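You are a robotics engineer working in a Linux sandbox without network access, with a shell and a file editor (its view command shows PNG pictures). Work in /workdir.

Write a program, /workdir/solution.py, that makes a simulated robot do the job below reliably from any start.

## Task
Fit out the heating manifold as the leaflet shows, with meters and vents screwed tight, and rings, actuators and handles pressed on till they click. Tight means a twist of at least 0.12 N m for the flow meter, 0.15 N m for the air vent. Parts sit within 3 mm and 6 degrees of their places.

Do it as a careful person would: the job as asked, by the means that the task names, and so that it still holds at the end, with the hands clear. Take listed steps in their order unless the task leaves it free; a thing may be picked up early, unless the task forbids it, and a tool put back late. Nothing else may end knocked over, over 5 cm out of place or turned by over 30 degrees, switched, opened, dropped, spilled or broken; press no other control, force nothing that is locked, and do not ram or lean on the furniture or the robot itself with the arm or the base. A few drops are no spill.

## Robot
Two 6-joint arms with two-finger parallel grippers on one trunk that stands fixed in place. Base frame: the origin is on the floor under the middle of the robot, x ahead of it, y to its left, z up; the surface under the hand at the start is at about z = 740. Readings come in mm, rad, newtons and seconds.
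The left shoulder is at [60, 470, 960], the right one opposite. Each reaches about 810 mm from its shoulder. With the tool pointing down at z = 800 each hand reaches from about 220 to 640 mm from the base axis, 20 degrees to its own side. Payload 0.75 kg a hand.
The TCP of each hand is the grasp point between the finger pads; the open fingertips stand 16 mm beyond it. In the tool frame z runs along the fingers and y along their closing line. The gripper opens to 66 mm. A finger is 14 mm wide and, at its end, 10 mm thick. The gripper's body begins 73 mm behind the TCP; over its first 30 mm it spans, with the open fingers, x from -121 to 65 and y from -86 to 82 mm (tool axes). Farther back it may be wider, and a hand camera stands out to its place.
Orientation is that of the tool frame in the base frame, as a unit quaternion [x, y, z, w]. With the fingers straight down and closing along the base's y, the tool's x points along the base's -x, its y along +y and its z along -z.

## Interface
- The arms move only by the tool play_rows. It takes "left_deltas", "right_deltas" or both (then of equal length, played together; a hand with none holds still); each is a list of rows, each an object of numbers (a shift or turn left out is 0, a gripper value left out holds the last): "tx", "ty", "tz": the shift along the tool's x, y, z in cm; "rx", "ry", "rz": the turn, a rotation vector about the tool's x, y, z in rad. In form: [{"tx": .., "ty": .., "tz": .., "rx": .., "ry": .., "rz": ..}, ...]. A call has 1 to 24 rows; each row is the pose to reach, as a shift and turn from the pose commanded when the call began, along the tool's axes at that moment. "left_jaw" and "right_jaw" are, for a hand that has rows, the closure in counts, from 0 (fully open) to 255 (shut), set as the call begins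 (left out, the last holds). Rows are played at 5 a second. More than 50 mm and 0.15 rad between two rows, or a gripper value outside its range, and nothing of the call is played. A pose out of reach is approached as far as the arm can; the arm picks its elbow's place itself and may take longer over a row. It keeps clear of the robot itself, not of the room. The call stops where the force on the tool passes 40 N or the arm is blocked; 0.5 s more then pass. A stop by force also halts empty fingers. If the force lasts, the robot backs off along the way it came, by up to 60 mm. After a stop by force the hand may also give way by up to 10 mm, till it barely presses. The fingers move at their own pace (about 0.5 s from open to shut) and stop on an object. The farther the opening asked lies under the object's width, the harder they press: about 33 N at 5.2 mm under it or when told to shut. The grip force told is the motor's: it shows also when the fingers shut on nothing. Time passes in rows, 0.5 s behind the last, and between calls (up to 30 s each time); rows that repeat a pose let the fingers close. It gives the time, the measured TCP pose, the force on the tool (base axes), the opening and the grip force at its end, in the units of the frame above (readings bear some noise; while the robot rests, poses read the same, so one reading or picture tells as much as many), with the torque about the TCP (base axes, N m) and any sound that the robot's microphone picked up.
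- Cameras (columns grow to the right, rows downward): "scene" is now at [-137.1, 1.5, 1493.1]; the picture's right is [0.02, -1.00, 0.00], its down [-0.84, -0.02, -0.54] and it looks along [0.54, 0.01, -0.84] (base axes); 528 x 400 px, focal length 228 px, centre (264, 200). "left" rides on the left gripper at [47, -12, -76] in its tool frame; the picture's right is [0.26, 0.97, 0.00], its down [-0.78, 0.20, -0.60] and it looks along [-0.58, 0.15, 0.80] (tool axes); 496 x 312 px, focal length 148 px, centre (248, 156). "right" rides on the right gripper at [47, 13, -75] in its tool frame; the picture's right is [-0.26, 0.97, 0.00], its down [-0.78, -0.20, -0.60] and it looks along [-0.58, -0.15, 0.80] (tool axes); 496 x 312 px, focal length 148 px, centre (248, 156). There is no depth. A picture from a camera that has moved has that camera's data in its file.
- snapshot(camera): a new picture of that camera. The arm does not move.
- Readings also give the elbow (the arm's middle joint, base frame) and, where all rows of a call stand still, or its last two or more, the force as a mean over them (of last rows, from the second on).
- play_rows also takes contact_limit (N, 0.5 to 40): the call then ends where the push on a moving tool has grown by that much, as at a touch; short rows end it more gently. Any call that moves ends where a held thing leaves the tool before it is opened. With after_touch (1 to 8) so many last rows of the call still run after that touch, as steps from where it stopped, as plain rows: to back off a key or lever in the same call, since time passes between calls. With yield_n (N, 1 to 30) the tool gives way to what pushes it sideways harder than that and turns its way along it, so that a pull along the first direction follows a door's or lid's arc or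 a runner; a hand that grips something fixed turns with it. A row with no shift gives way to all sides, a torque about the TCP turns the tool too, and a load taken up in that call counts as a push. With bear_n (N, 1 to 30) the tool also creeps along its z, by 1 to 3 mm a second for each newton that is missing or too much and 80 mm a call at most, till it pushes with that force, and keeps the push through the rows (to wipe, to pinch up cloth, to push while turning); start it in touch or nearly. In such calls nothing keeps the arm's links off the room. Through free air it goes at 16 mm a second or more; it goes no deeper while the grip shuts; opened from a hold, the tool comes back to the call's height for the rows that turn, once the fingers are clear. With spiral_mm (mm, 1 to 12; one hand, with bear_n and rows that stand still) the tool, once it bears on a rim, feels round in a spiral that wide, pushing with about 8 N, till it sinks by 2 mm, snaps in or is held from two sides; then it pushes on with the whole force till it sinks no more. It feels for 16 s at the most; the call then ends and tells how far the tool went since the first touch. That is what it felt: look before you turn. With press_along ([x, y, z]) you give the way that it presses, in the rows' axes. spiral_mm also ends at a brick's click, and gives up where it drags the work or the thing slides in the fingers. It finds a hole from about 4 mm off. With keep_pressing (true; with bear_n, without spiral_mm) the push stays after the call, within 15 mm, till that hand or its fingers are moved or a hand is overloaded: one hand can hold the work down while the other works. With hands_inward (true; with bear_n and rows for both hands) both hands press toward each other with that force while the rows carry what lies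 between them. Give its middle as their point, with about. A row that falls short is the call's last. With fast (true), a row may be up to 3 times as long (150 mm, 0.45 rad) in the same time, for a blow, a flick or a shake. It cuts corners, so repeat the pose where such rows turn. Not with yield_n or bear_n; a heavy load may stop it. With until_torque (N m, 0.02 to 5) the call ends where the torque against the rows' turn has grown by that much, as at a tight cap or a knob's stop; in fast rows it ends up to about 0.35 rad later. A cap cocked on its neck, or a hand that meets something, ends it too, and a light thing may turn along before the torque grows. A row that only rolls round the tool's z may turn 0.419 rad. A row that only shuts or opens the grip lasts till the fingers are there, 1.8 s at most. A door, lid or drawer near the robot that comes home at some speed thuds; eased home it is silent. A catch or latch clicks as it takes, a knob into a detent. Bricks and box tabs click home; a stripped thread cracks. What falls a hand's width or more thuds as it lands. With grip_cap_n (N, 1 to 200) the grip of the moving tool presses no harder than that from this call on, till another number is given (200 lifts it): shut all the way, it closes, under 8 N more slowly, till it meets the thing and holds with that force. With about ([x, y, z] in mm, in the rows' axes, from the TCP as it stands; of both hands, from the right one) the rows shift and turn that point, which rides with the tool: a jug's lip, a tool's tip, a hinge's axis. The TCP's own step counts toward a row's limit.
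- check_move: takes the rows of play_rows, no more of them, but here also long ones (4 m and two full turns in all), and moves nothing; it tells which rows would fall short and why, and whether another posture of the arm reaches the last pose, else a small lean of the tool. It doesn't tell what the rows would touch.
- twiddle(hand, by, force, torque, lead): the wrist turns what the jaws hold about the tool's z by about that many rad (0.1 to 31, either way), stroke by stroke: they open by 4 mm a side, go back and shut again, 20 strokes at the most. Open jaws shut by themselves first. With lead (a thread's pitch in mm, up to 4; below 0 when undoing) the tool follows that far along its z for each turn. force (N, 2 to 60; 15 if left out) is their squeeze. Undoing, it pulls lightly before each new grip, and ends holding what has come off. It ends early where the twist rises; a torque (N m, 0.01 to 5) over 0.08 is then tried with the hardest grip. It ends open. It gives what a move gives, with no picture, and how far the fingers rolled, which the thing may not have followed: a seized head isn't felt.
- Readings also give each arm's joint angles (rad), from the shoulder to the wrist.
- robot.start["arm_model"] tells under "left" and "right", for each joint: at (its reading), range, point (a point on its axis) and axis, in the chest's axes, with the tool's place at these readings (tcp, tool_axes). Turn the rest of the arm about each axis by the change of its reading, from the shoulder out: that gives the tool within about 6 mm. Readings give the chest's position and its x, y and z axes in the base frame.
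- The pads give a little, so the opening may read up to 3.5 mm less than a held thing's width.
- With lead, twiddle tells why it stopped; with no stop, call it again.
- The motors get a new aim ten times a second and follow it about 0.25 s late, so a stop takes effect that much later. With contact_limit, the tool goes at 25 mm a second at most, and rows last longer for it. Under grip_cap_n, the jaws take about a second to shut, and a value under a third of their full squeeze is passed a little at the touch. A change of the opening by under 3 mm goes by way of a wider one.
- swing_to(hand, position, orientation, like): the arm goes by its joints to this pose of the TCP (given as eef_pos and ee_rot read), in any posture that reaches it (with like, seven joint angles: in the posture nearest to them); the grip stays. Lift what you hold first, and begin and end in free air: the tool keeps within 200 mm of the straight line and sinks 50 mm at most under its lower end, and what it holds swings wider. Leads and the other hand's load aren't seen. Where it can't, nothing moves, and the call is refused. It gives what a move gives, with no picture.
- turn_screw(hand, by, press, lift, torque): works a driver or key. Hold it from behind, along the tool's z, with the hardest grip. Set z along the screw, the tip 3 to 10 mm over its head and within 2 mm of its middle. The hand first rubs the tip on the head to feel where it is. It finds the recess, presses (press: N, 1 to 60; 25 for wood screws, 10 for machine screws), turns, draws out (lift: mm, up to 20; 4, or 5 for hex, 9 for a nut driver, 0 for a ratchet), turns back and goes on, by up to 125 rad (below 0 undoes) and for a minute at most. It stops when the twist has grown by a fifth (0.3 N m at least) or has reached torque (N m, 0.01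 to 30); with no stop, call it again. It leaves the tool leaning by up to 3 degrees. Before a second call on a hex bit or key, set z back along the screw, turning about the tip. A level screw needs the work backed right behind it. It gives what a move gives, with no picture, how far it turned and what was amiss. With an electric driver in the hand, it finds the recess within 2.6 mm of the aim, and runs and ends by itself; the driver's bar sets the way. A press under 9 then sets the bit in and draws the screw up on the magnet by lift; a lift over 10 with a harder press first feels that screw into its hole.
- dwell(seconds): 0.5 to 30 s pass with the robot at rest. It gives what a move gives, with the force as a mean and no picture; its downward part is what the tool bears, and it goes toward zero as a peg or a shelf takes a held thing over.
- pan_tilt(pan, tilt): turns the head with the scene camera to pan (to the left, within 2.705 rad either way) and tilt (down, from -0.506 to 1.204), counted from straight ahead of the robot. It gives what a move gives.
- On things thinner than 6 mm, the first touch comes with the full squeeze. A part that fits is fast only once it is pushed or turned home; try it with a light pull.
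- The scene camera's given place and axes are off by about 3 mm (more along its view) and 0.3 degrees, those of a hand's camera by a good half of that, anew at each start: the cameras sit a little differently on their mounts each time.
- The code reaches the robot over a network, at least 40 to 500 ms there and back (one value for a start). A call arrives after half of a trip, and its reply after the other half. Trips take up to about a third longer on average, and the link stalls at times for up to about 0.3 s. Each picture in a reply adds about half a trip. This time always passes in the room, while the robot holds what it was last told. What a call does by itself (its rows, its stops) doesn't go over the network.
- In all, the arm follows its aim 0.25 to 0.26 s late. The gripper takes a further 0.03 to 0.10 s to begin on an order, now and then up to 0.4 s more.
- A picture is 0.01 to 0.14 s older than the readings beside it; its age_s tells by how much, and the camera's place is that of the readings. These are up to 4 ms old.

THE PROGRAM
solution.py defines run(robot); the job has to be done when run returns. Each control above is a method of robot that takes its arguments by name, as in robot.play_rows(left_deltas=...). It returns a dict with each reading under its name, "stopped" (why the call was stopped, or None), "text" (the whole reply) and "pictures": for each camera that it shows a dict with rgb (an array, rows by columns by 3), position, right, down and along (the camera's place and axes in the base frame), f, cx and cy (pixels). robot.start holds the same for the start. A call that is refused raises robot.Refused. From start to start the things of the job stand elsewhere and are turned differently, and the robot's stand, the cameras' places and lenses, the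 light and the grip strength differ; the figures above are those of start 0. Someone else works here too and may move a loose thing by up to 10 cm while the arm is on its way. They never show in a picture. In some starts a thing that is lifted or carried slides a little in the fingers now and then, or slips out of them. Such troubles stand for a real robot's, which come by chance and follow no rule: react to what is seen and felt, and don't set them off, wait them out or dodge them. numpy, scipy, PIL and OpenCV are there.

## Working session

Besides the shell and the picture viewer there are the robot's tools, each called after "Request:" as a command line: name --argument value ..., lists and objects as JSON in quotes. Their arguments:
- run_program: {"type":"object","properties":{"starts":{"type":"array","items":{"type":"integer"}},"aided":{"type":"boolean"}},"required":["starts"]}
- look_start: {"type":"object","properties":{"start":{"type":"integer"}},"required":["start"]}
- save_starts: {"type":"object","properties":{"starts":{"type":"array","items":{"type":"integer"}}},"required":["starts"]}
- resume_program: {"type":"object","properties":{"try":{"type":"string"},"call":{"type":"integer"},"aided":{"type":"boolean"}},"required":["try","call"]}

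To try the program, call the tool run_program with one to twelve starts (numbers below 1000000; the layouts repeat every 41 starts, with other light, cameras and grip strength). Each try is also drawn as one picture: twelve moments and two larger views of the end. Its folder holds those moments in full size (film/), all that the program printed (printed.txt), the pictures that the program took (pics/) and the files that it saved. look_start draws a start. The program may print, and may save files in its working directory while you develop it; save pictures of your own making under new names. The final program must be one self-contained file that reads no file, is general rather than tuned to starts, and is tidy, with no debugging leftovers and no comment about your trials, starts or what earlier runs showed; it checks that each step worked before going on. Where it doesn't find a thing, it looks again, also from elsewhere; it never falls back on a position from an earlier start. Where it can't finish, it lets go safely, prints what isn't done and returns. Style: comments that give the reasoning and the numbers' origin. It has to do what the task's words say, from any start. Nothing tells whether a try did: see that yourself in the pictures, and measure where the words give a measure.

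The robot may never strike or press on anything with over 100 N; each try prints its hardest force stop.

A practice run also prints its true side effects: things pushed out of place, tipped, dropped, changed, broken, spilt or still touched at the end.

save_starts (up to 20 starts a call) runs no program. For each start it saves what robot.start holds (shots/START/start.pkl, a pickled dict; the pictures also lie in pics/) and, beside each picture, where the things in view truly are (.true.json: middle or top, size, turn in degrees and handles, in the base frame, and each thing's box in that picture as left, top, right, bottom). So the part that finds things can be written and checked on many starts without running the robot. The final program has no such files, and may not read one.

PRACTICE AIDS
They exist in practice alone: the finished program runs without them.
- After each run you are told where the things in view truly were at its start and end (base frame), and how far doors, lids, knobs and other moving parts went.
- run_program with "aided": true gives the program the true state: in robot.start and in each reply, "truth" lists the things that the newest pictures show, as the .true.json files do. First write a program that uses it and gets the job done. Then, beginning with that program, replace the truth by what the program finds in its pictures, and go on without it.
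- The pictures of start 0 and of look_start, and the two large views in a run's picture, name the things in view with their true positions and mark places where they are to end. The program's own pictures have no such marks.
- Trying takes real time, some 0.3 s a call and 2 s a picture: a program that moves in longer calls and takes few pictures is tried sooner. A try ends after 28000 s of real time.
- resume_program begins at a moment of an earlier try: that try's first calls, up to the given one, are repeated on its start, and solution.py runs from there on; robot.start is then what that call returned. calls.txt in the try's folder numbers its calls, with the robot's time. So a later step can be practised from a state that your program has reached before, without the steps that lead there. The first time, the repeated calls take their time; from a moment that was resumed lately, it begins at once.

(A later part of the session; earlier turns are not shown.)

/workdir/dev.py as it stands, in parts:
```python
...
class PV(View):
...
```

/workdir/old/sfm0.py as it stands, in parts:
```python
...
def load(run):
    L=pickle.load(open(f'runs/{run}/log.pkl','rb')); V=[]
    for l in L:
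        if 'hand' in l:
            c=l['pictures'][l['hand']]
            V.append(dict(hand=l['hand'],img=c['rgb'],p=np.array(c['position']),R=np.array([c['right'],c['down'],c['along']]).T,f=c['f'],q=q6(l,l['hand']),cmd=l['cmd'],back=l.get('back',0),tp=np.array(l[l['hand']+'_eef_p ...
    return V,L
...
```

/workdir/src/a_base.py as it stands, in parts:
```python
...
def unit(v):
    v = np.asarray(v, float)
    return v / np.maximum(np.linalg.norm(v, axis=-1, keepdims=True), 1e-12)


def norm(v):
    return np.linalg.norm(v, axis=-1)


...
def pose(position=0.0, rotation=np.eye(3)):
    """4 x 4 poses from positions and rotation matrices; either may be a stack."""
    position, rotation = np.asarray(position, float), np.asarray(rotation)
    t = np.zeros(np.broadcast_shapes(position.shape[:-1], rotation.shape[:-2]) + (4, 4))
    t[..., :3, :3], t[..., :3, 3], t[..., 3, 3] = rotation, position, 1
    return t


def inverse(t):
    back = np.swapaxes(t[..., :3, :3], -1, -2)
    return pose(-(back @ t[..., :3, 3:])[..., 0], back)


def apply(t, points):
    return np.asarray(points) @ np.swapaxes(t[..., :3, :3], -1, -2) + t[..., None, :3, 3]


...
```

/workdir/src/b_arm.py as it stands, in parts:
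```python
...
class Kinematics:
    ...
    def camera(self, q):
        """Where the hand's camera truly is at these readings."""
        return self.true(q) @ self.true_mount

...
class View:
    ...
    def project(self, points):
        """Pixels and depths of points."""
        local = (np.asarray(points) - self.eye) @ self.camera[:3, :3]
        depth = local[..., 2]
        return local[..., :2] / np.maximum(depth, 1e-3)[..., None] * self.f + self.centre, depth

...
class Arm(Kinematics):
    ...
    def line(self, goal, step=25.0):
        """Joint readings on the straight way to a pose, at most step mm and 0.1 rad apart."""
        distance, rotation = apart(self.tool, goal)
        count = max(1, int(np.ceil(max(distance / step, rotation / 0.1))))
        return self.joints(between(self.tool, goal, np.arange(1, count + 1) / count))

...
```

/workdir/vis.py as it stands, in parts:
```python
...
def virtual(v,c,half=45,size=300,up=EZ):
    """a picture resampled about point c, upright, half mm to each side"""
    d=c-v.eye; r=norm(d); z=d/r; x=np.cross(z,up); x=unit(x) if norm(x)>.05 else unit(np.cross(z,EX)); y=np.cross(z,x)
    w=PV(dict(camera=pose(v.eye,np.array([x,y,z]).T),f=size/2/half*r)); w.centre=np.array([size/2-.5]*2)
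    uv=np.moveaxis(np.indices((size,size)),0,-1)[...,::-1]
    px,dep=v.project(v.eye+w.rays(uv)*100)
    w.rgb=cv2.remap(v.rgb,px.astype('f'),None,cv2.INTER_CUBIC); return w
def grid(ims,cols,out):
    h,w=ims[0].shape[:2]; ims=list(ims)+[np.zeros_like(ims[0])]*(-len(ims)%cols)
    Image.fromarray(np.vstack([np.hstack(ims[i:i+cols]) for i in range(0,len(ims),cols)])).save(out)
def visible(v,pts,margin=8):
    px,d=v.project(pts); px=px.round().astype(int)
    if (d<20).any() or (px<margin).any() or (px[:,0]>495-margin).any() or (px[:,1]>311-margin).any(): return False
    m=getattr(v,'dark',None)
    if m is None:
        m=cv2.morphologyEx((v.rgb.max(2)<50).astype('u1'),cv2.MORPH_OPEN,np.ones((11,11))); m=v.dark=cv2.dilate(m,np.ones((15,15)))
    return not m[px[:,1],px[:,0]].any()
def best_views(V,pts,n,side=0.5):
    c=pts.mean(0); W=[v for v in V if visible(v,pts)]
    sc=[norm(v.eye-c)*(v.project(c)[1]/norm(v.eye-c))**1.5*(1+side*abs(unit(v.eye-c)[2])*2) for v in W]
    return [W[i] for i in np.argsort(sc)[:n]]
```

View /workdir/v/a.png

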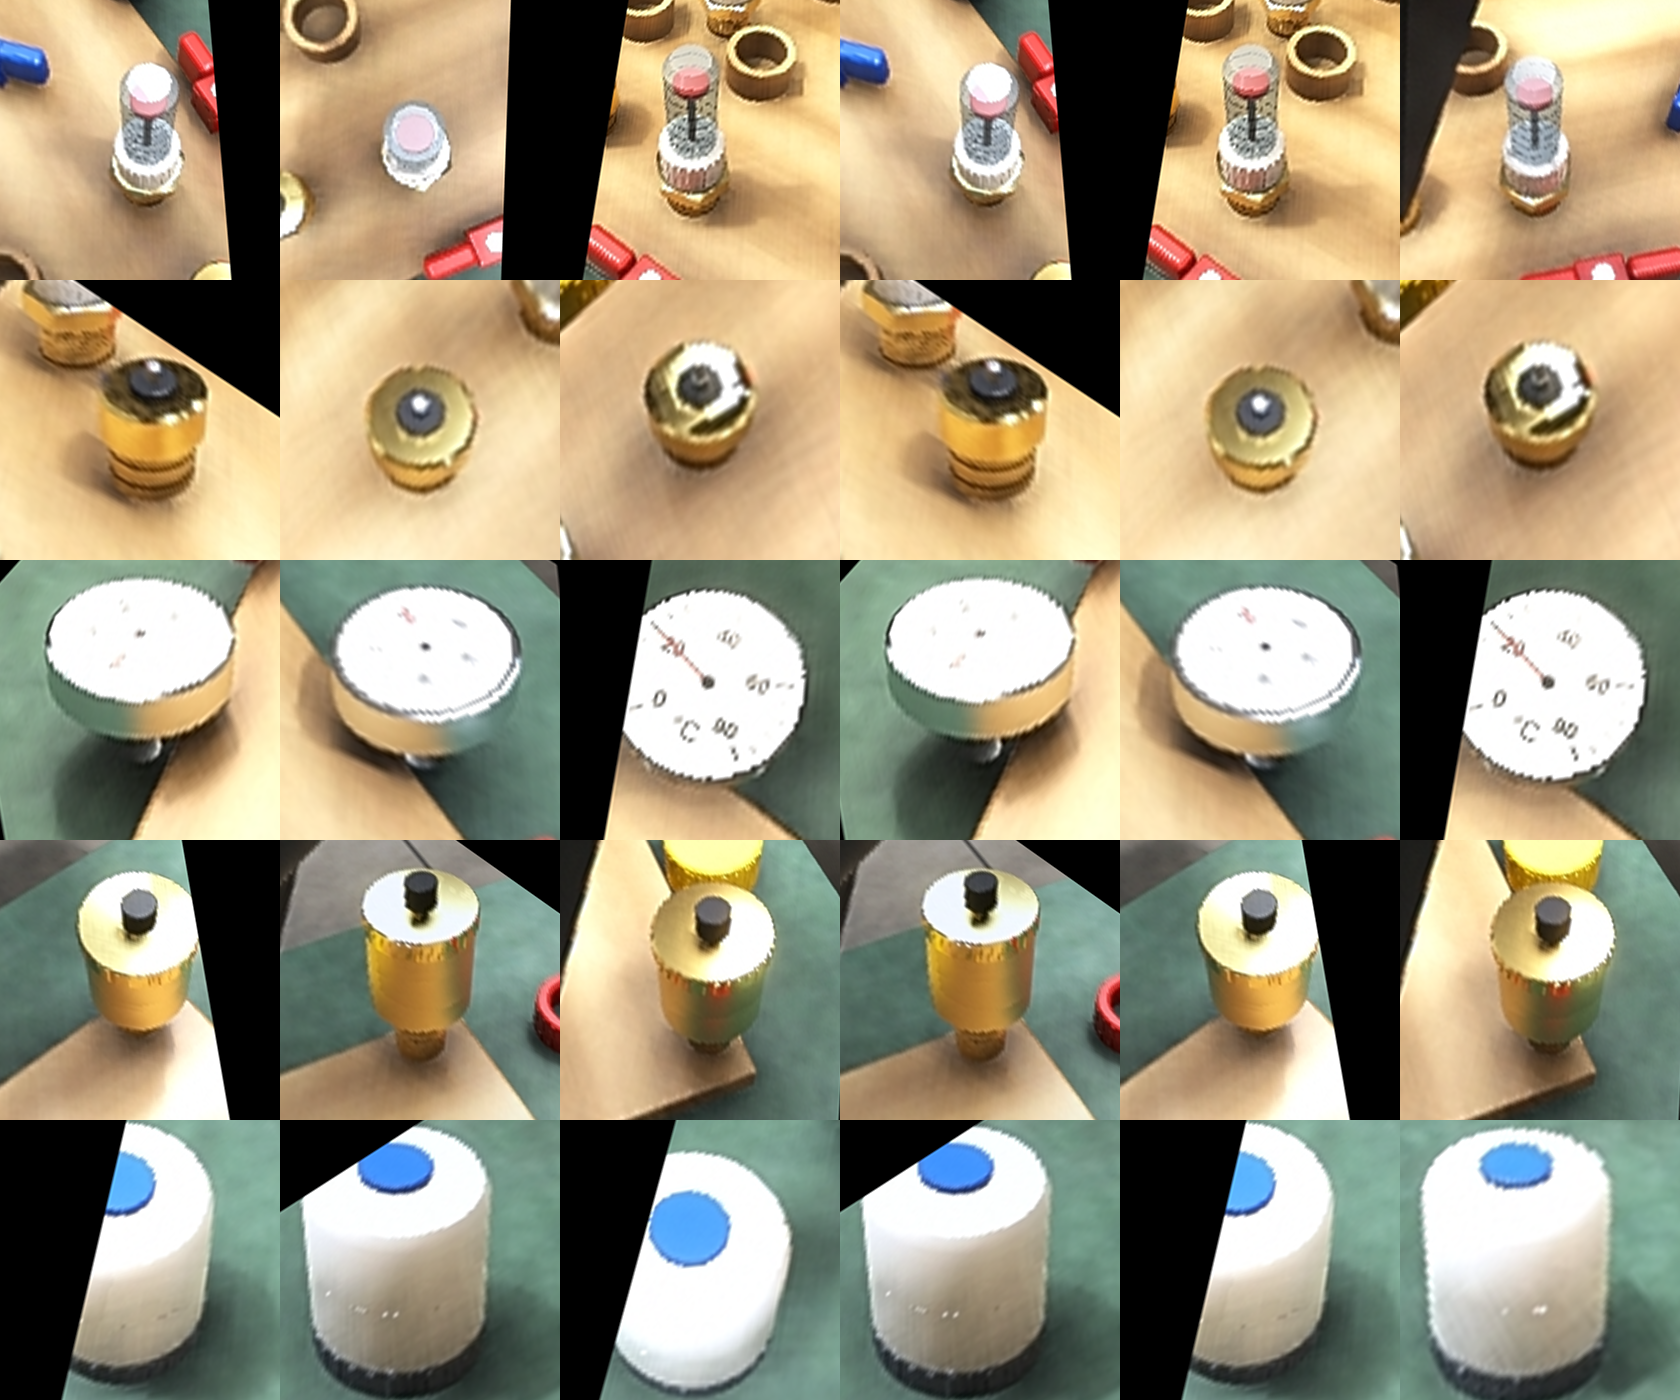

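View /workdir/v/b.png

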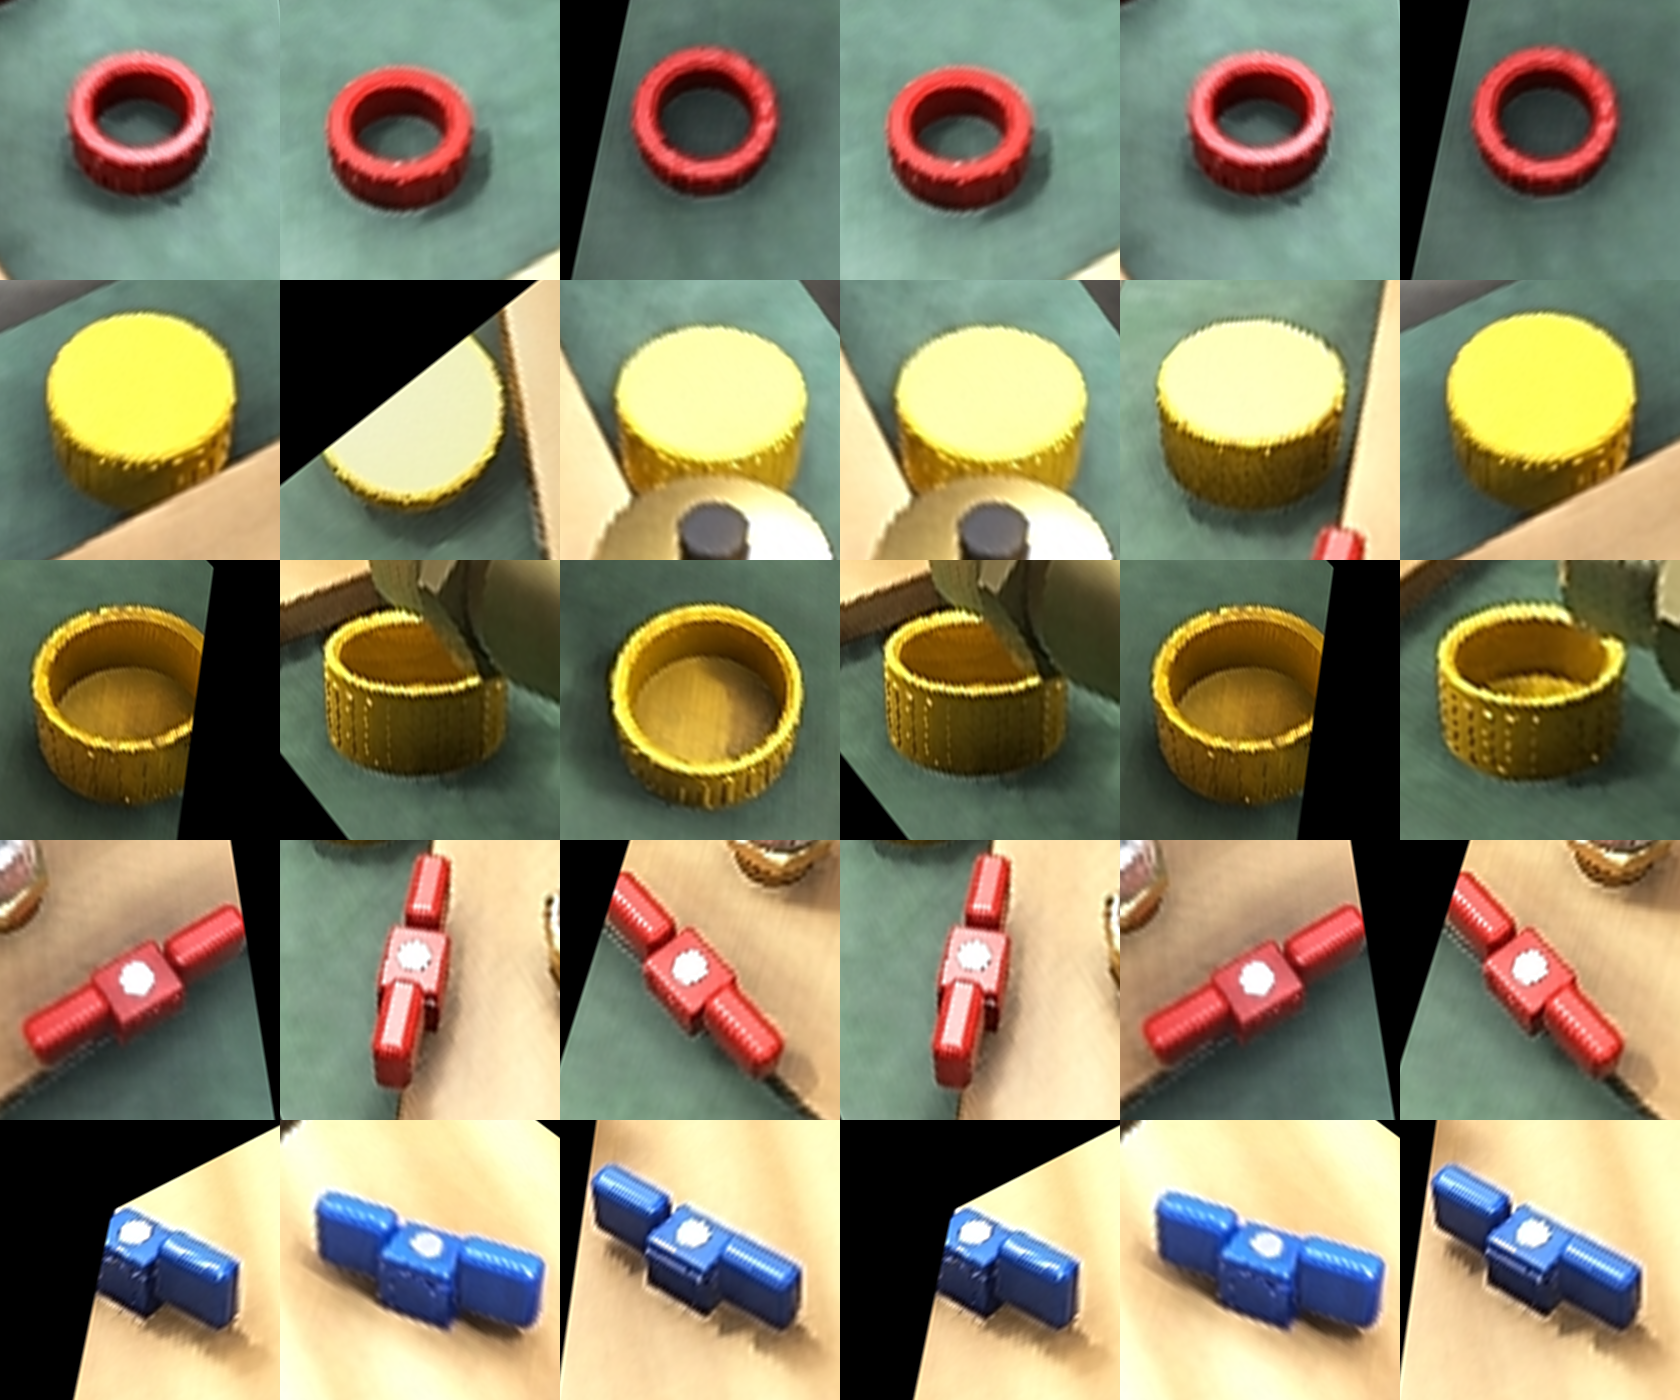

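```bash
cd /workdir; cat > t5.py <<'E'
from vis import *
V=[PV(d) for d in pickle.load(open('runs/007_start0/views.pkl','rb'))]
ims=[]
for x,y,z in ((402,-225,830),(502,-225,850),(402,-330,835),(502,-330,855),(402,-480,835)):
    pts=np.array([[x,y+15,z],[x,y-15,z]],float)
    W=best_views(V,pts,2,0.3)+best_views(V,pts,2,5)
    ims+=[virtual(v,pts.mean(0),50,400).rgb for v in W]
grid(ims[:16],4,'v/a.png')
G=[v for v in V if v.tag=='grip']
grid([virtual(v,v.other[:3,3]+EZ*70,130,400).rgb for v in G[:12]],4,'v/b.png')
E
python3 t5.py
```

```text
(no output)
```

View /workdir/v/a.png

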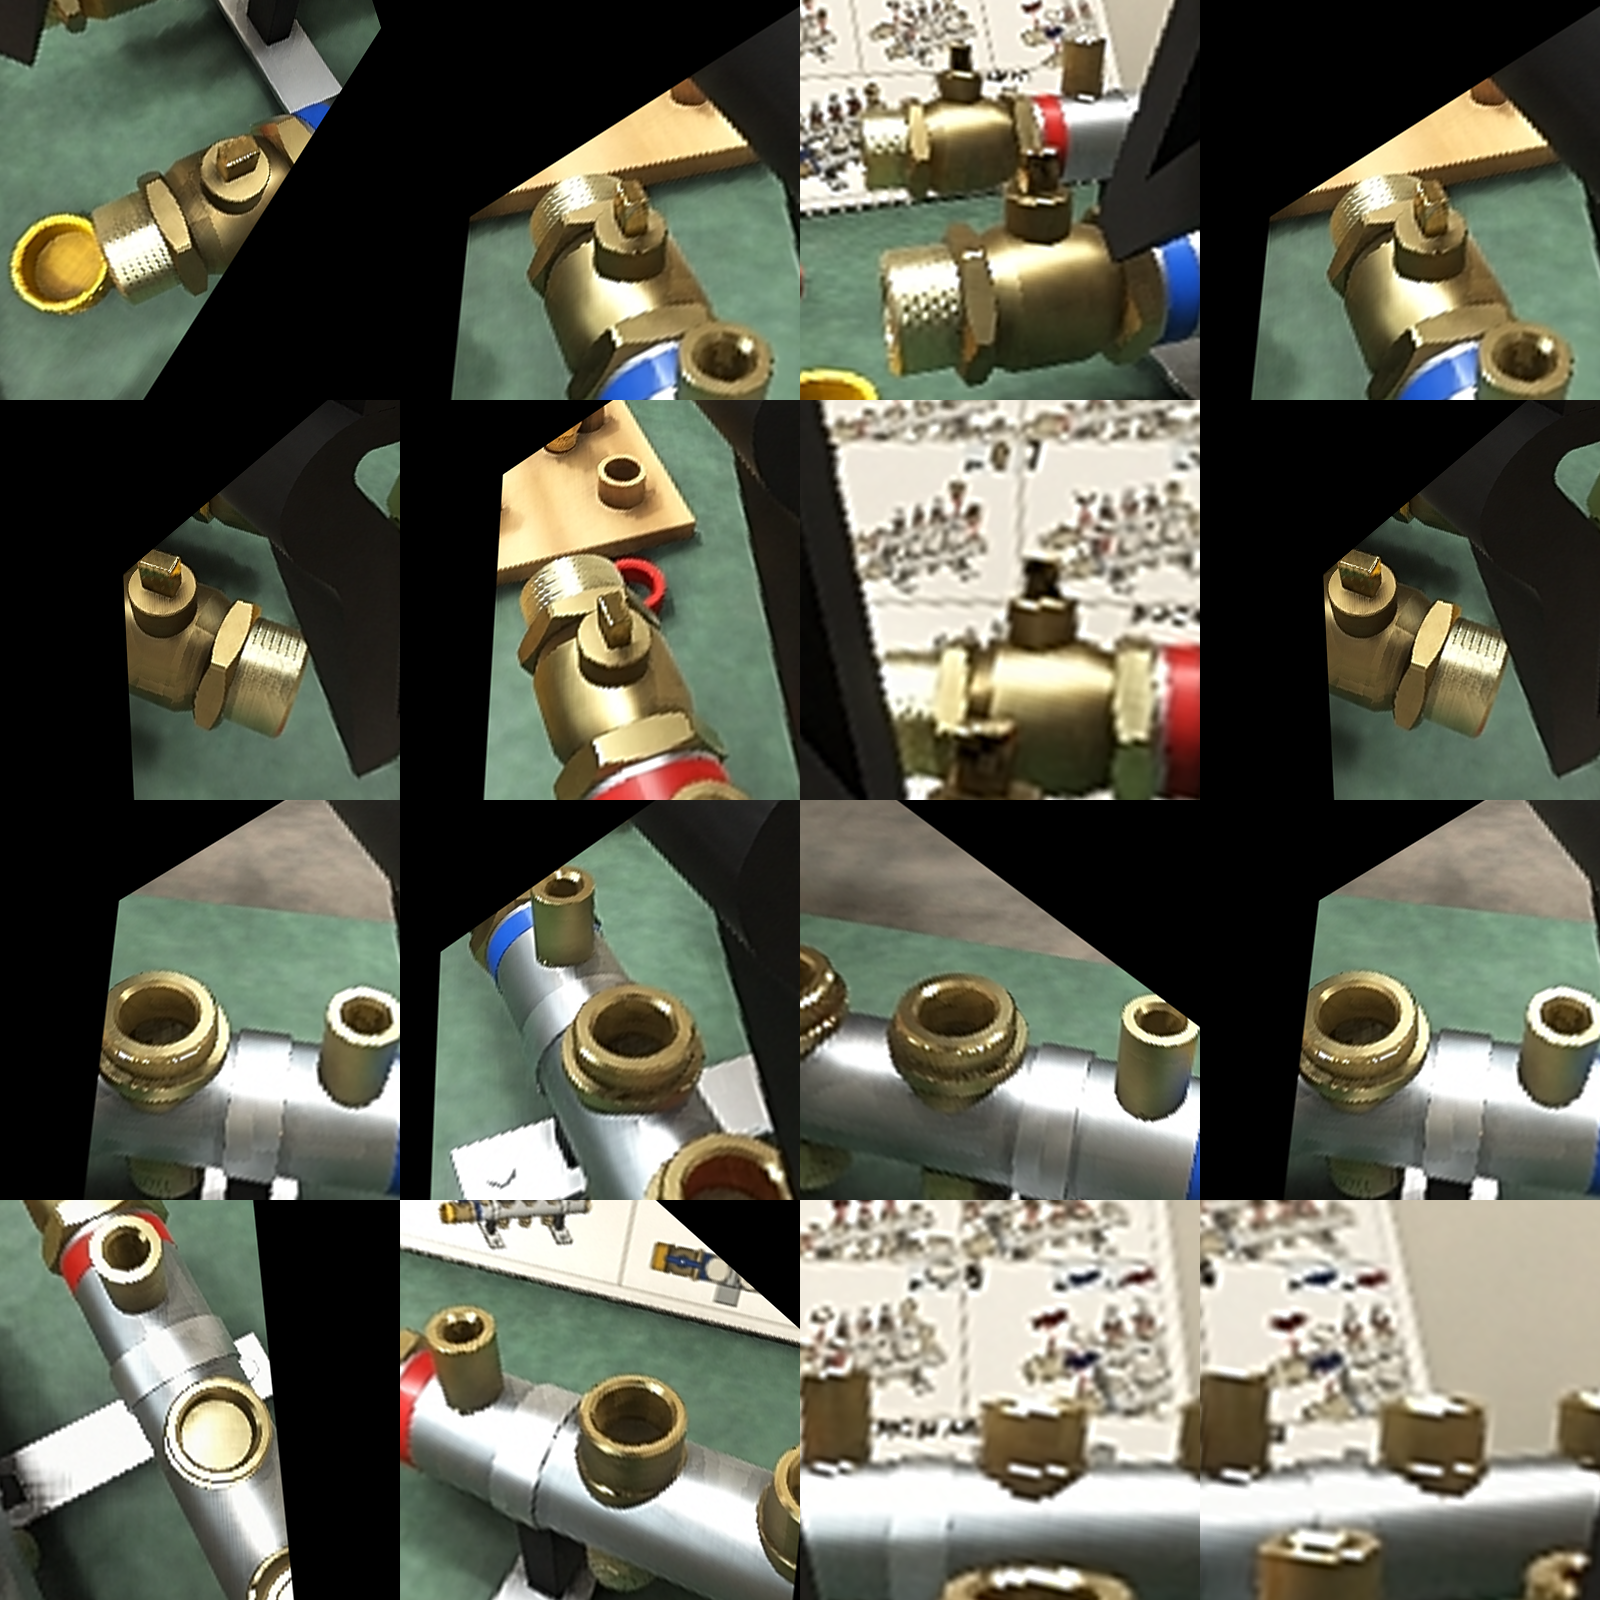

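View /workdir/v/b.png

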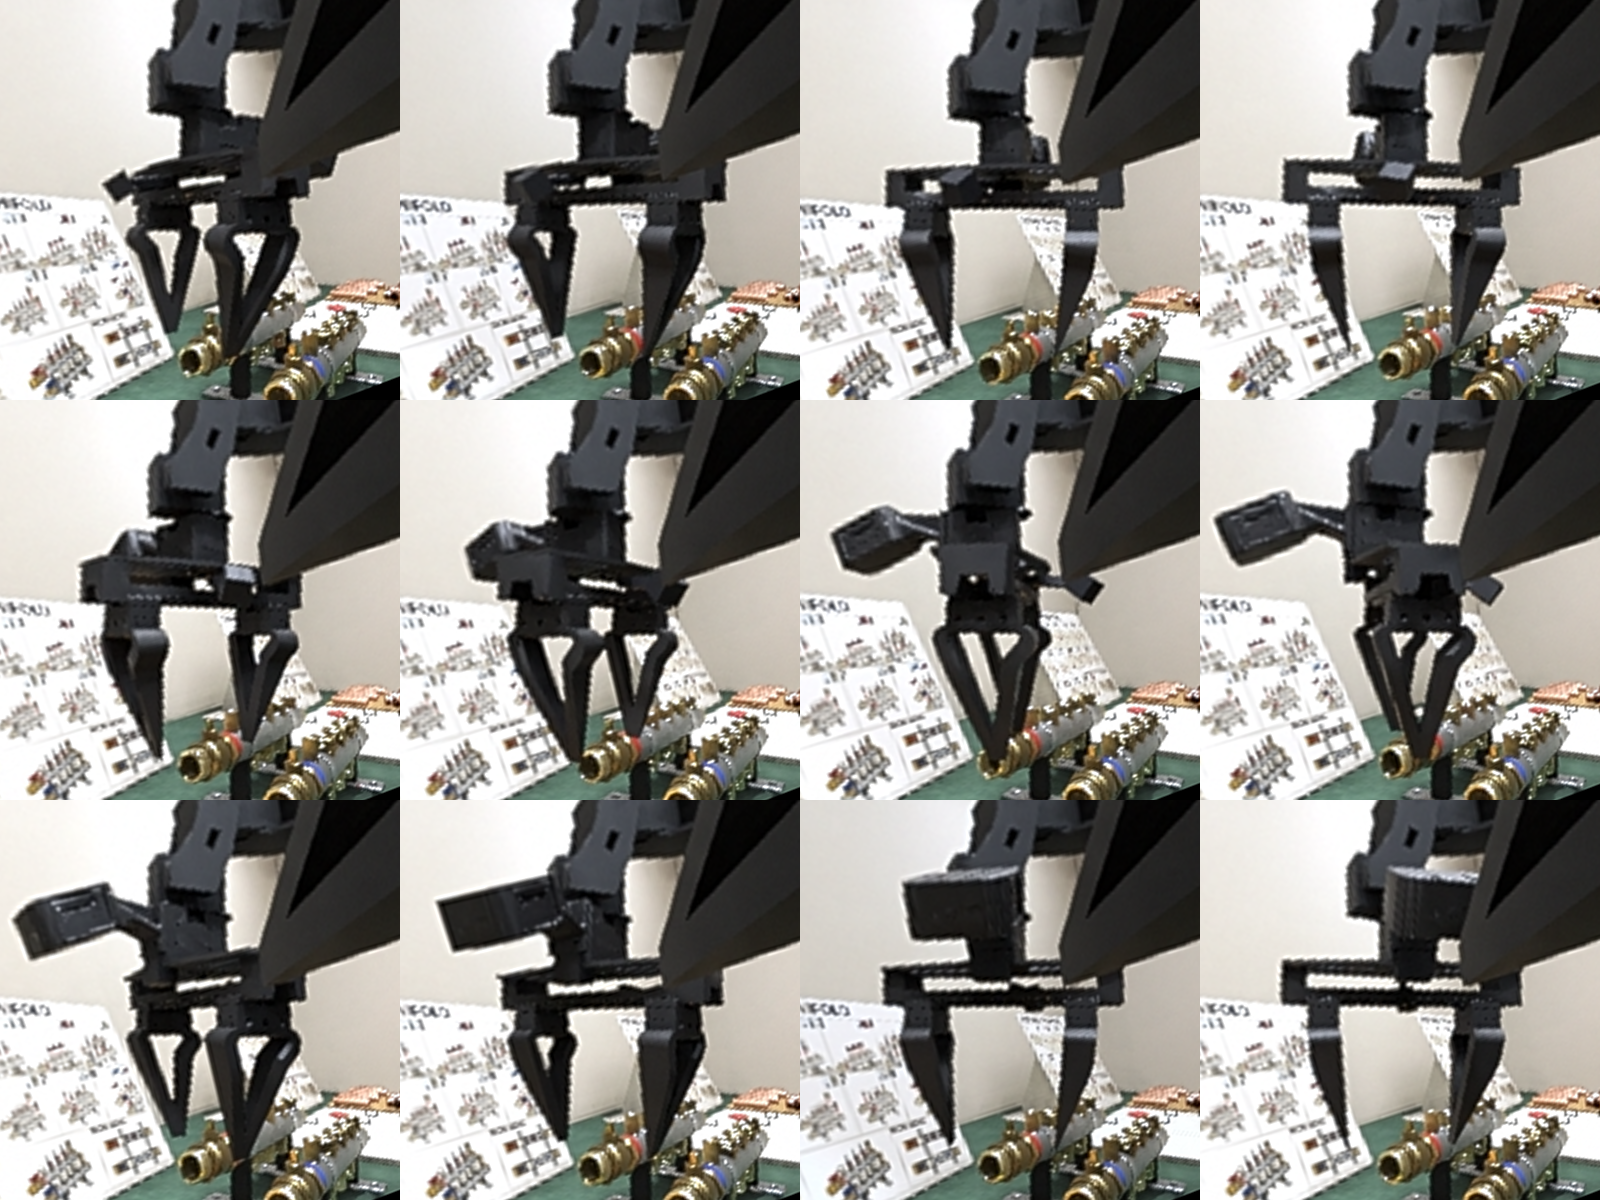

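```bash
cd /workdir; cat >> vis.py <<'E'
def plane(v,o,ex,ey,xr,yr,ppm,step=10,lines=True,gamma=1.0):
    """picture rectified on the plane o + a ex + b ey; b grows upward"""
    a=np.arange(xr[0],xr[1],1/ppm); b=np.arange(yr[1],yr[0],-1/ppm)
    P=o+a[None,:,None]*ex+b[:,None,None]*ey
    im=cv2.remap(v.rgb,v.project(P)[0].astype('f'),None,cv2.INTER_CUBIC); im=(255*(im/255.)**gamma).astype('u1'); ov=im.copy()
    for k in range(-1000,1000,step):
        u=int(round((k-xr[0])*ppm)); w=int(round((yr[1]-k)*ppm))
        if 0<=u<im.shape[1]:
            if lines: cv2.line(ov,(u,0),(u,im.shape[0]),(0,255,255) if k else (255,0,255),1)
        if 0<=w<im.shape[0]:
            if lines: cv2.line(ov,(0,w),(im.shape[1],w),(0,255,255) if k else (255,0,255),1)
    im=cv2.addWeighted(im,.6,ov,.4,0)
    for k in range(-1000,1000,step*(1 if step*ppm>30 else 2)):
        cv2.putText(im,str(k),(int((k-xr[0])*ppm)+1,10),0,.33,(255,0,255),1); cv2.putText(im,str(k),(0,int((yr[1]-k)*ppm)-1),0,.33,(255,0,255),1)
    return im
E
cat > t5.py <<'E'
from vis import *
V=[PV(d) for d in pickle.load(open('runs/007_start0/views.pkl','rb'))]
G=[v for v in V if v.tag=='grip']
for v in G: print(apply(inverse(v.other),v.eye[None])[0],end=' ')
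ims=[]
for k,ax,off in ((3,1,0),(7,0,40),(11,1,0),(7,0,0)):
    T=G[k].other; n=T[:3,1-ax]*np.sign(T[:3,1-ax]@(G[k].eye-T[:3,3]))
    ims.append(plane(G[k],T[:3,3]+n*off,T[:3,ax],-T[:3,2],(-130,90),(-25,175),3.5,gamma=.55))
grid(ims,2,'v/a.png')
E
python3 t5.py
```

```text
[ 159.13 -234.43  -55.22] [ 236.87 -155.9   -55.02] [279.5  -53.46 -53.82] [278.79  56.69 -54.12] [236.18 159.72 -53.85] [156.78 238.44 -54.12] [ 53.81 279.92 -54.61] [-57.38 278.95 -53.6 ] [-159.77  236.7   -52.66] [-238.06  157.93  -52.1 ] [-280.4    54.31  -52.45] [-280.12  -56.76  -52.8 ] [-236.63 -160.54  -52.75] [-158.92 -238.01  -52.98] [ -54.32 -280.26  -54.28] 
```

View /workdir/v/a.png

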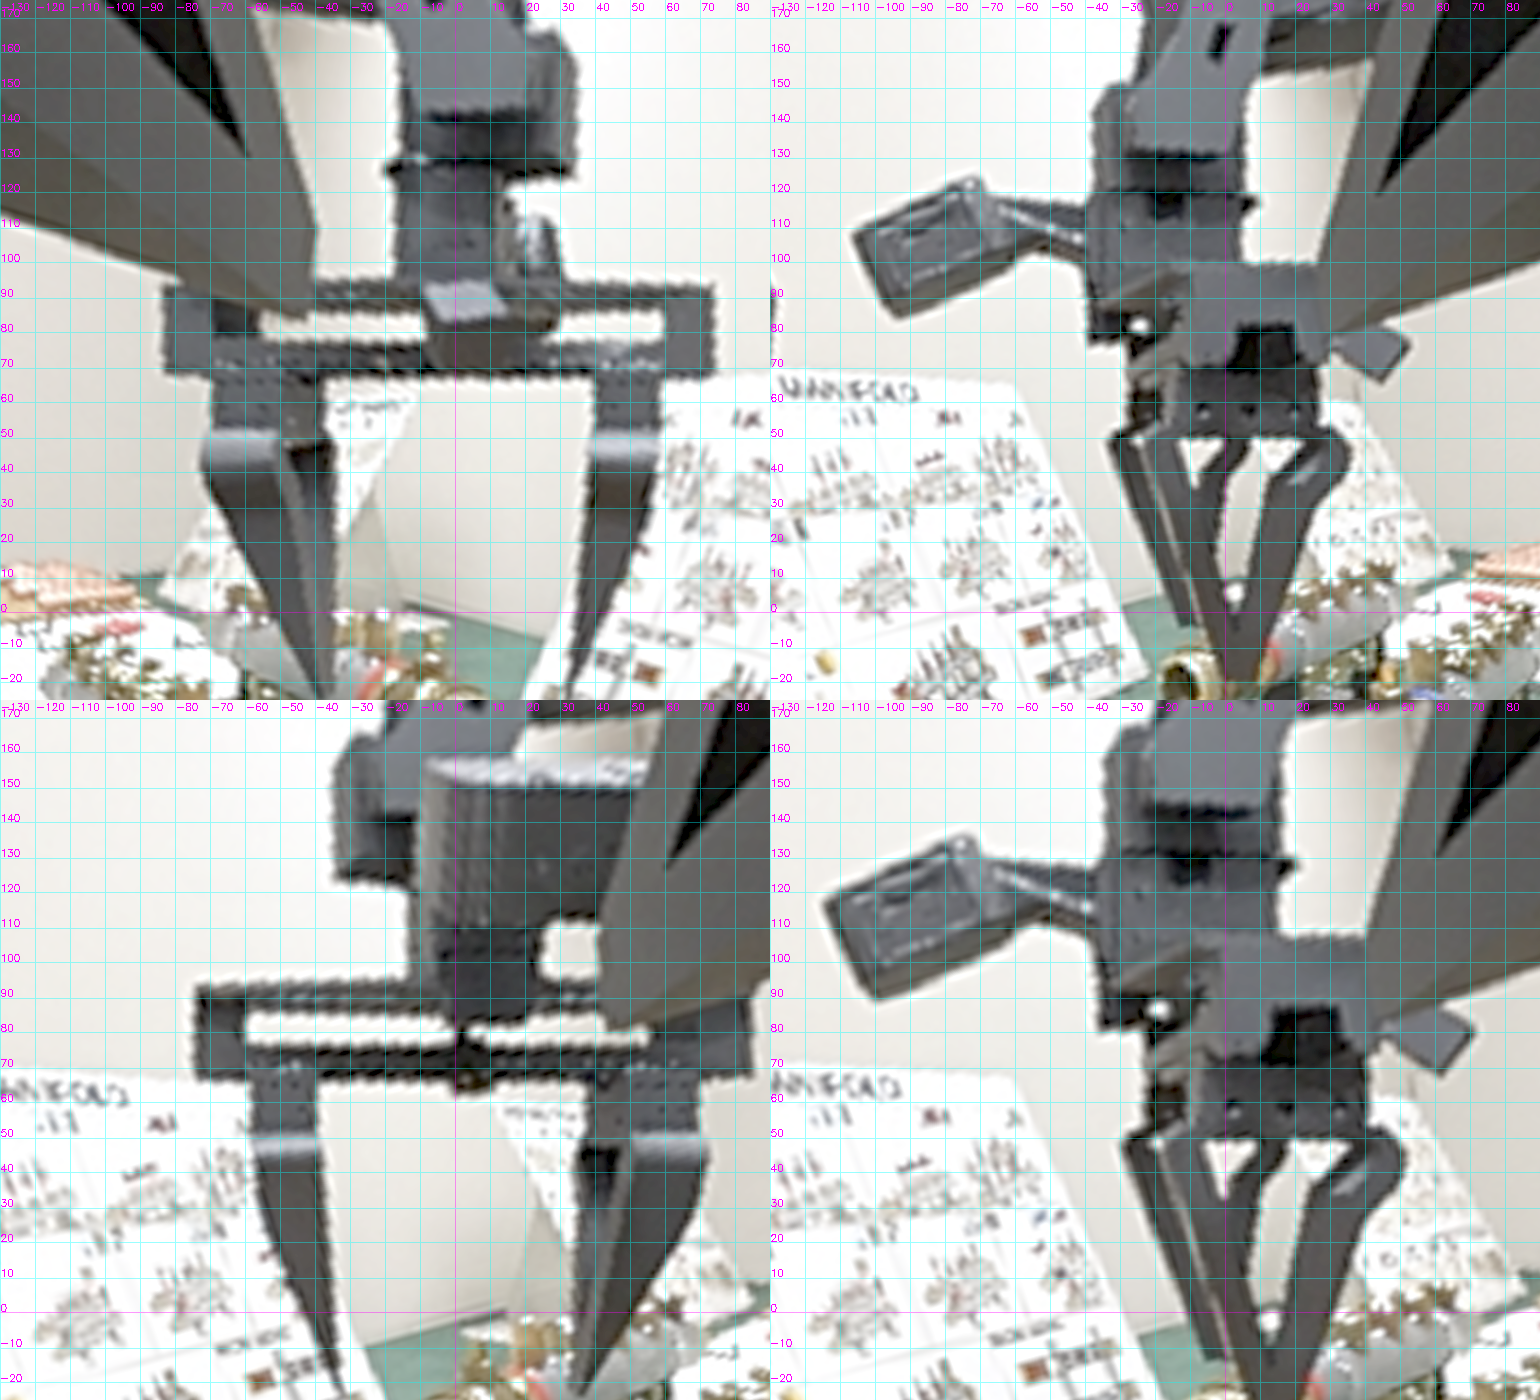

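```bash
cd /workdir; cat > t5.py <<'E'
from vis import *
V=[PV(d) for d in pickle.load(open('runs/007_start0/views.pkl','rb'))]
M=[v for v in V if v.tag=='man']
def med(o,ex,ey,xr,yr,ppm,W):
    a=np.arange(xr[0],xr[1],1/ppm); b=np.arange(yr[1],yr[0],-1/ppm)
    P=o+a[None,:,None]*ex+b[:,None,None]*ey; acc=0; ws=1e-6
    for v in W:
        visible(v,v.eye[None]+v.camera[:3,2]*100); px,d=v.project(P); px=px.astype('f')
        w=cv2.remap((1-v.dark).astype('f'),px,None,cv2.INTER_LINEAR)*(d>10)*(100/norm(P-v.eye))**4
        acc=acc+cv2.remap(v.rgb,px,None,cv2.INTER_CUBIC)*w[...,None]; ws=ws+w
    return (acc/ws[...,None]).astype('u1')
class Flat:
    def __init__(s,im,o,ex,ey,xr,yr,ppm): s.rgb=im; s.a=(o,ex,ey,xr,yr,ppm)
    def project(s,P):
        o,ex,ey,xr,yr,ppm=s.a; return np.stack([((P-o)@ex-xr[0])*ppm,(yr[1]-(P-o)@ey)*ppm],-1),0
def mplane(o,ex,ey,xr,yr,ppm,W,**k): return plane(Flat(med(o,ex,ey,xr,yr,ppm,W),o,ex,ey,xr,yr,ppm),o,ex,ey,xr,yr,ppm,**k)
if __name__=='__main__':
  ims=[]
  for x,zs in ((402,(830,834,838,842)),(502,(850,854,858,862))):
    for z in zs: ims.append(mplane(np.array([x,-360,z]),-EY,EX,(-170,170),(-20,20),5,M))
  grid(ims,1,'v/a.png')
E
python3 t5.py
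```

```text
(no output)
```

View /workdir/v/a.png

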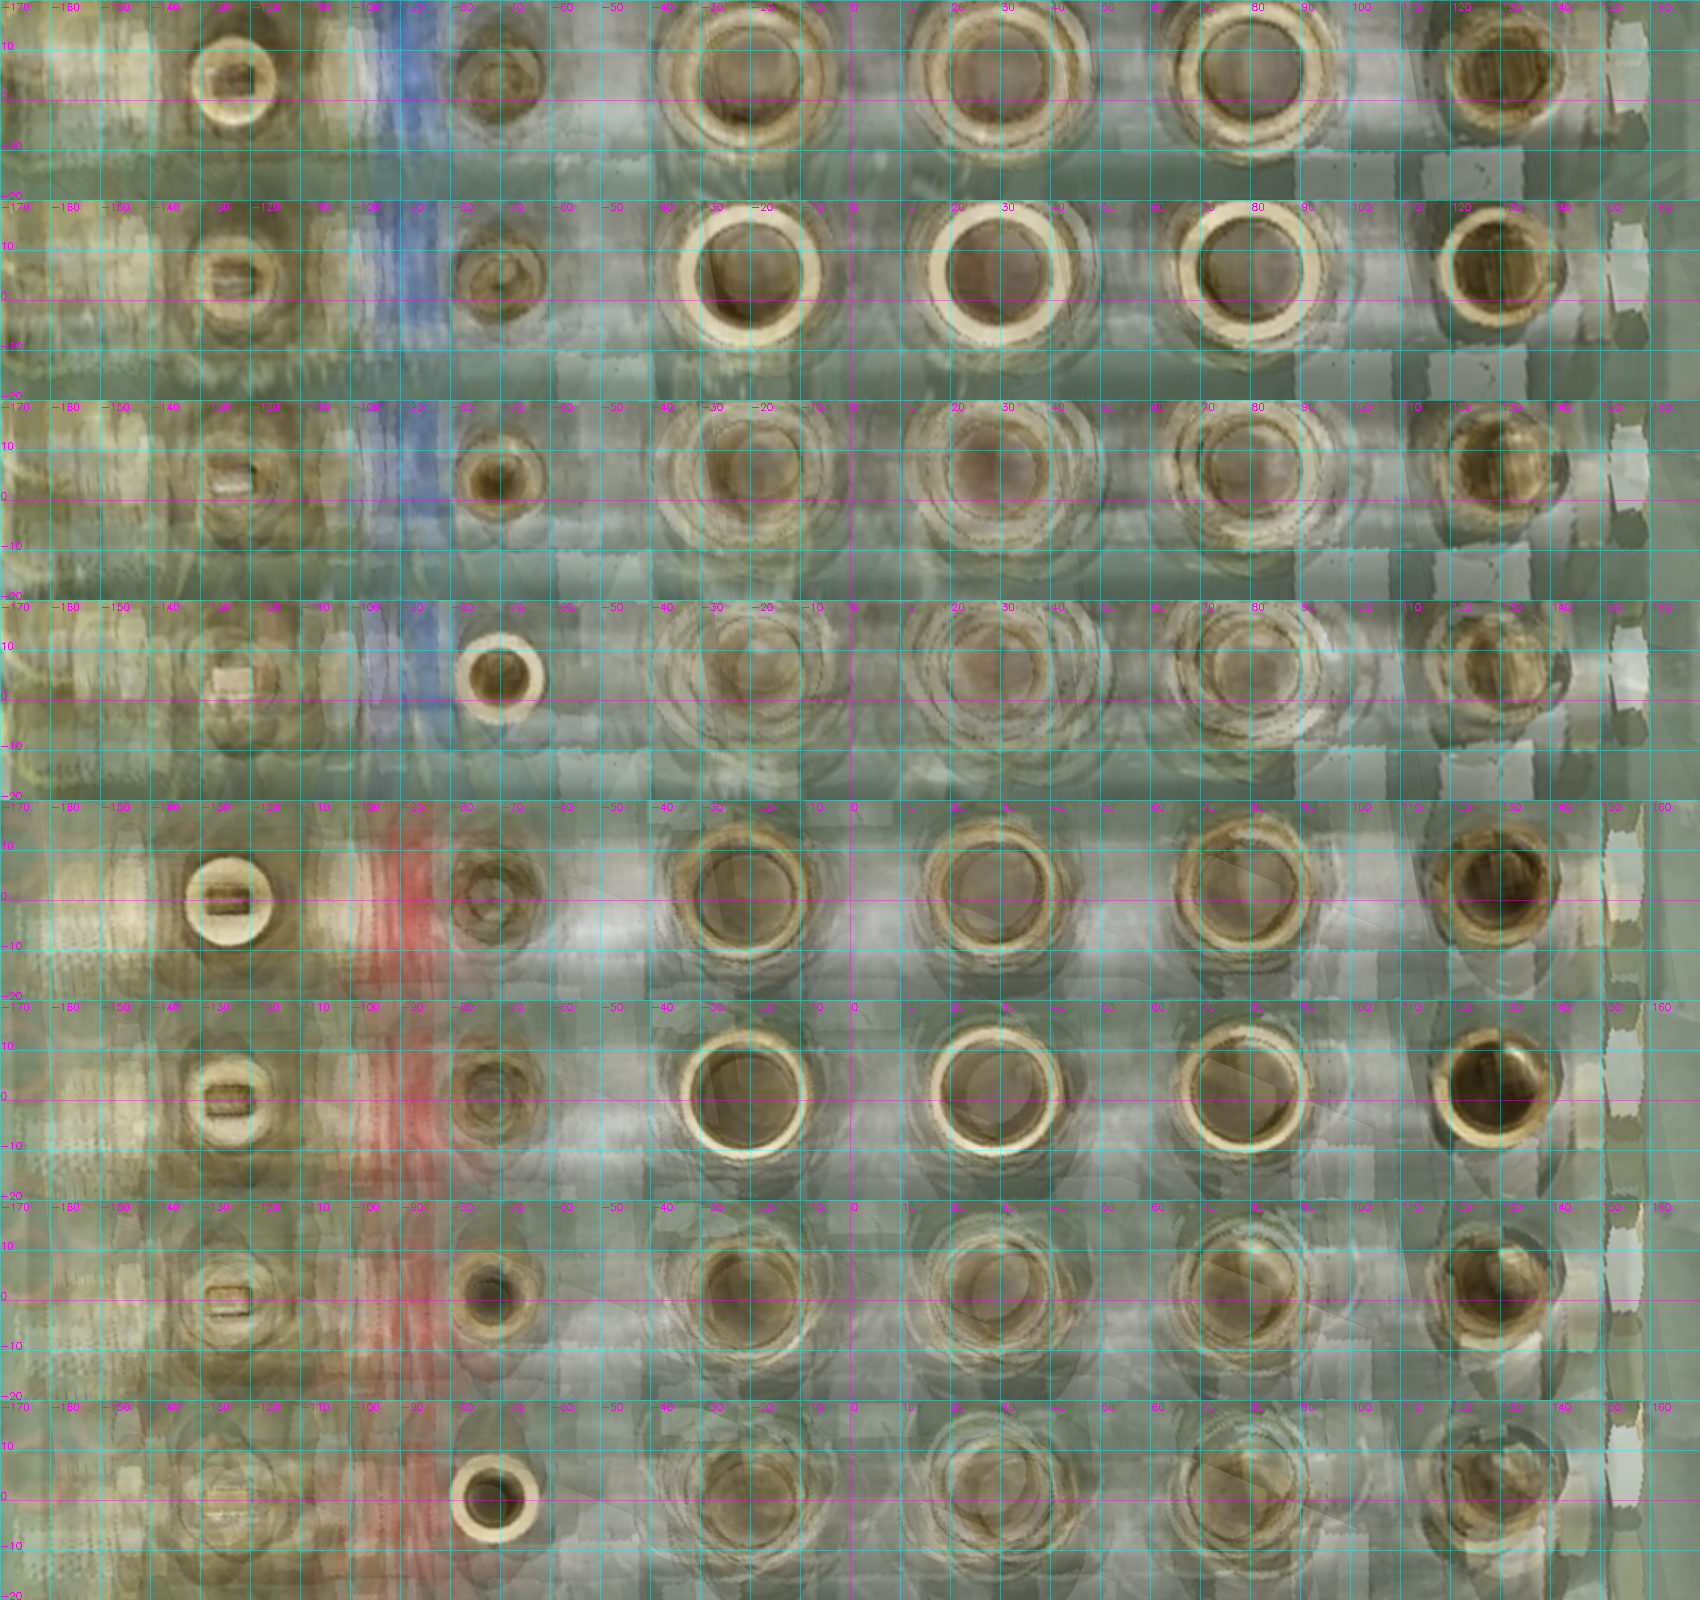

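```bash
cd /workdir; cat > t6.py <<'E'
from t5 import *
from scipy.optimize import minimize
from scipy.ndimage import map_coordinates
for v in M: visible(v,v.eye[None]+v.camera[:3,2]*100); v.g=cv2.GaussianBlur(np.log(v.rgb.astype('f').sum(2)+40),(0,0),.5)
A=np.linspace(0,2*np.pi,48,endpoint=False)
def score(c,rs,ax=(EX,EY)):
    s=0;n=0; d=np.cos(A)[:,None]*ax[0]+np.sin(A)[:,None]*ax[1]
    for v in W:
        for r,sg in rs:
            a=v.project(c+d*(r-.5))[0]; b=v.project(c+d*(r+.5))[0]
            e=sg*(map_coordinates(v.g,a.T[::-1],order=1)-map_coordinates(v.g,b.T[::-1],order=1))
            s+=np.sqrt(np.abs(e)+.01).mean(); n+=1
    return s/n
out={}
for bar,(x,dz) in enumerate(((406,0),(502,20))):
    for nme,s,z,ro,ri in (('stem',-124,830,8.7,0),('well',-71,842,8.7,6),('p0',-21,834,14.3-bar,11),('p1',29,834,14.3-bar,11),('p2',79,834,14.3-bar,11),('vent',129,834,12,9)):
        c=np.array([x+s*.011,-360-s+(bar-.5),z+dz]); W=[v for v in M if visible(v,c+np.array([[12,0,0],[-12,0,0],[0,12,0],[0,-12,0]])) and norm(v.eye-c)<190]
        r=minimize(lambda p:-score(c+p[:3],[(ro+p[3],1)]+([(ri+p[4],-1)] if ri else [])),np.zeros(5),method='Nelder-Mead',options=dict(initial_simplex=np.vstack([np.zeros(5),np.eye(5)*.6]),xatol=.02))
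        out[bar,nme]=c+r.x[:3]; print(bar,nme,len(W),c+r.x[:3],ro+r.x[3],ri+r.x[4],-r.fun)
u=unit((out[0,'p2']-out[0,'well']+out[1,'p2']-out[1,'well'])*[1,1,0]); o=(out[0,'p1']+out[1,'p1'])/2; o[2]=740
F=pose(o,np.array([u,np.cross(EZ,u),EZ]).T); print(F); pickle.dump(F,open('F0.pkl','wb'))
for k,c in out.items(): print(k,apply(inverse(F),c[None])[0])
low=[v for v in M if v.eye[2]<945 and v.eye[0]<330]
ims=[plane(v,o-48*F[:3,1],u,EZ,(u0,u0+200),(20,130),4.3) for v,u0 in ((low[0],-210),(low[1],-210),(low[2],-110),(low[3],-50))]
ims+=[plane(v,o+48*F[:3,1],u,EZ,(u0,u0+200),(40,150),4.3) for v,u0 in ((low[0],-210),(low[3],-50))]
grid(ims,2,'v/a.png')
E
python3 t6.py
```

```text
0 stem 7 [ 405.92 -236.89  829.92] 8.72090862080621 0.07910999578276183 0.6244534850120544
0 well 7 [ 406.46 -289.75  841.92] 8.850215165909763 6.078587302953858 0.6017871499061584
0 p0 6 [ 406.62 -339.33  833.41] 14.52907935110934 10.055869421547408 0.5714132189750671
0 p1 7 [ 407.62 -389.85  833.94] 14.087202269131549 10.752235656944135 0.5676231980323792
0 p2 5 [ 408.11 -439.91  833.88] 14.067340426551265 10.783720675403476 0.638978123664856
0 vent 2 [ 408.53 -489.86  834.61] 11.72628636477747 8.790403506512563 0.5324835181236267
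1 stem 11 [ 501.84 -235.63  849.56] 8.787546561771848 0.6191146366054852 0.6958212852478027
1 well 15 [ 502.39 -288.84  861.95] 8.943302048428206 6.1059049134949985 0.6463403701782227
1 p0 12 [ 503.03 -338.86  853.8 ] 13.351735634290948 10.797980203822885 0.6107704639434814
1 p1 10 [ 503.63 -388.94  853.85] 12.81422722697585 10.806842252251158 0.6038090586662292
1 p2 7 [ 502.87 -439.19  855.23] 11.600463734404974 11.586455213408808 0.5397156476974487
1 vent 4 [ 504.43 -488.57  853.44] 11.836738369648108 8.751899805471 0.6090531349182129
[[   0.01    1.      0.    455.62]
 [  -1.      0.01    0.   -389.39]
 [  -0.     -0.      1.    740.  ]
 [   0.      0.      0.      1.  ]]
(0, 'stem') [-152.85  -48.63   89.92]
(0, 'well') [-99.99 -48.46 101.92]
(0, 'p0') [-50.41 -48.65  93.41]
(0, 'p1') [  0.12 -48.01  93.94]
(0, 'p2') [ 50.18 -47.88  93.88]
(0, 'vent') [100.14 -47.81  94.61]
(1, 'stem') [-153.43   47.3   109.56]
(1, 'well') [-100.22   47.48  121.95]
(1, 'p0') [-50.19  47.77 113.8 ]
(1, 'p1') [ -0.12  48.01 113.85]
(1, 'p2') [ 50.13  46.89 115.23]
(1, 'vent') [ 99.52  48.1  113.44]Traceback (most recent call last):
  File "/workdir/t6.py", line 24, in <module>
    ims=[plane(v,o-48*F[:3,1],u,EZ,(u0,u0+200),(20,130),4.3) for v,u0 in ((low[0],-210),(low[1],-210),(low[2],-110),(low[3],-50))]
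                                                                                                                     ~~~^^^
IndexError: list index out of range
```

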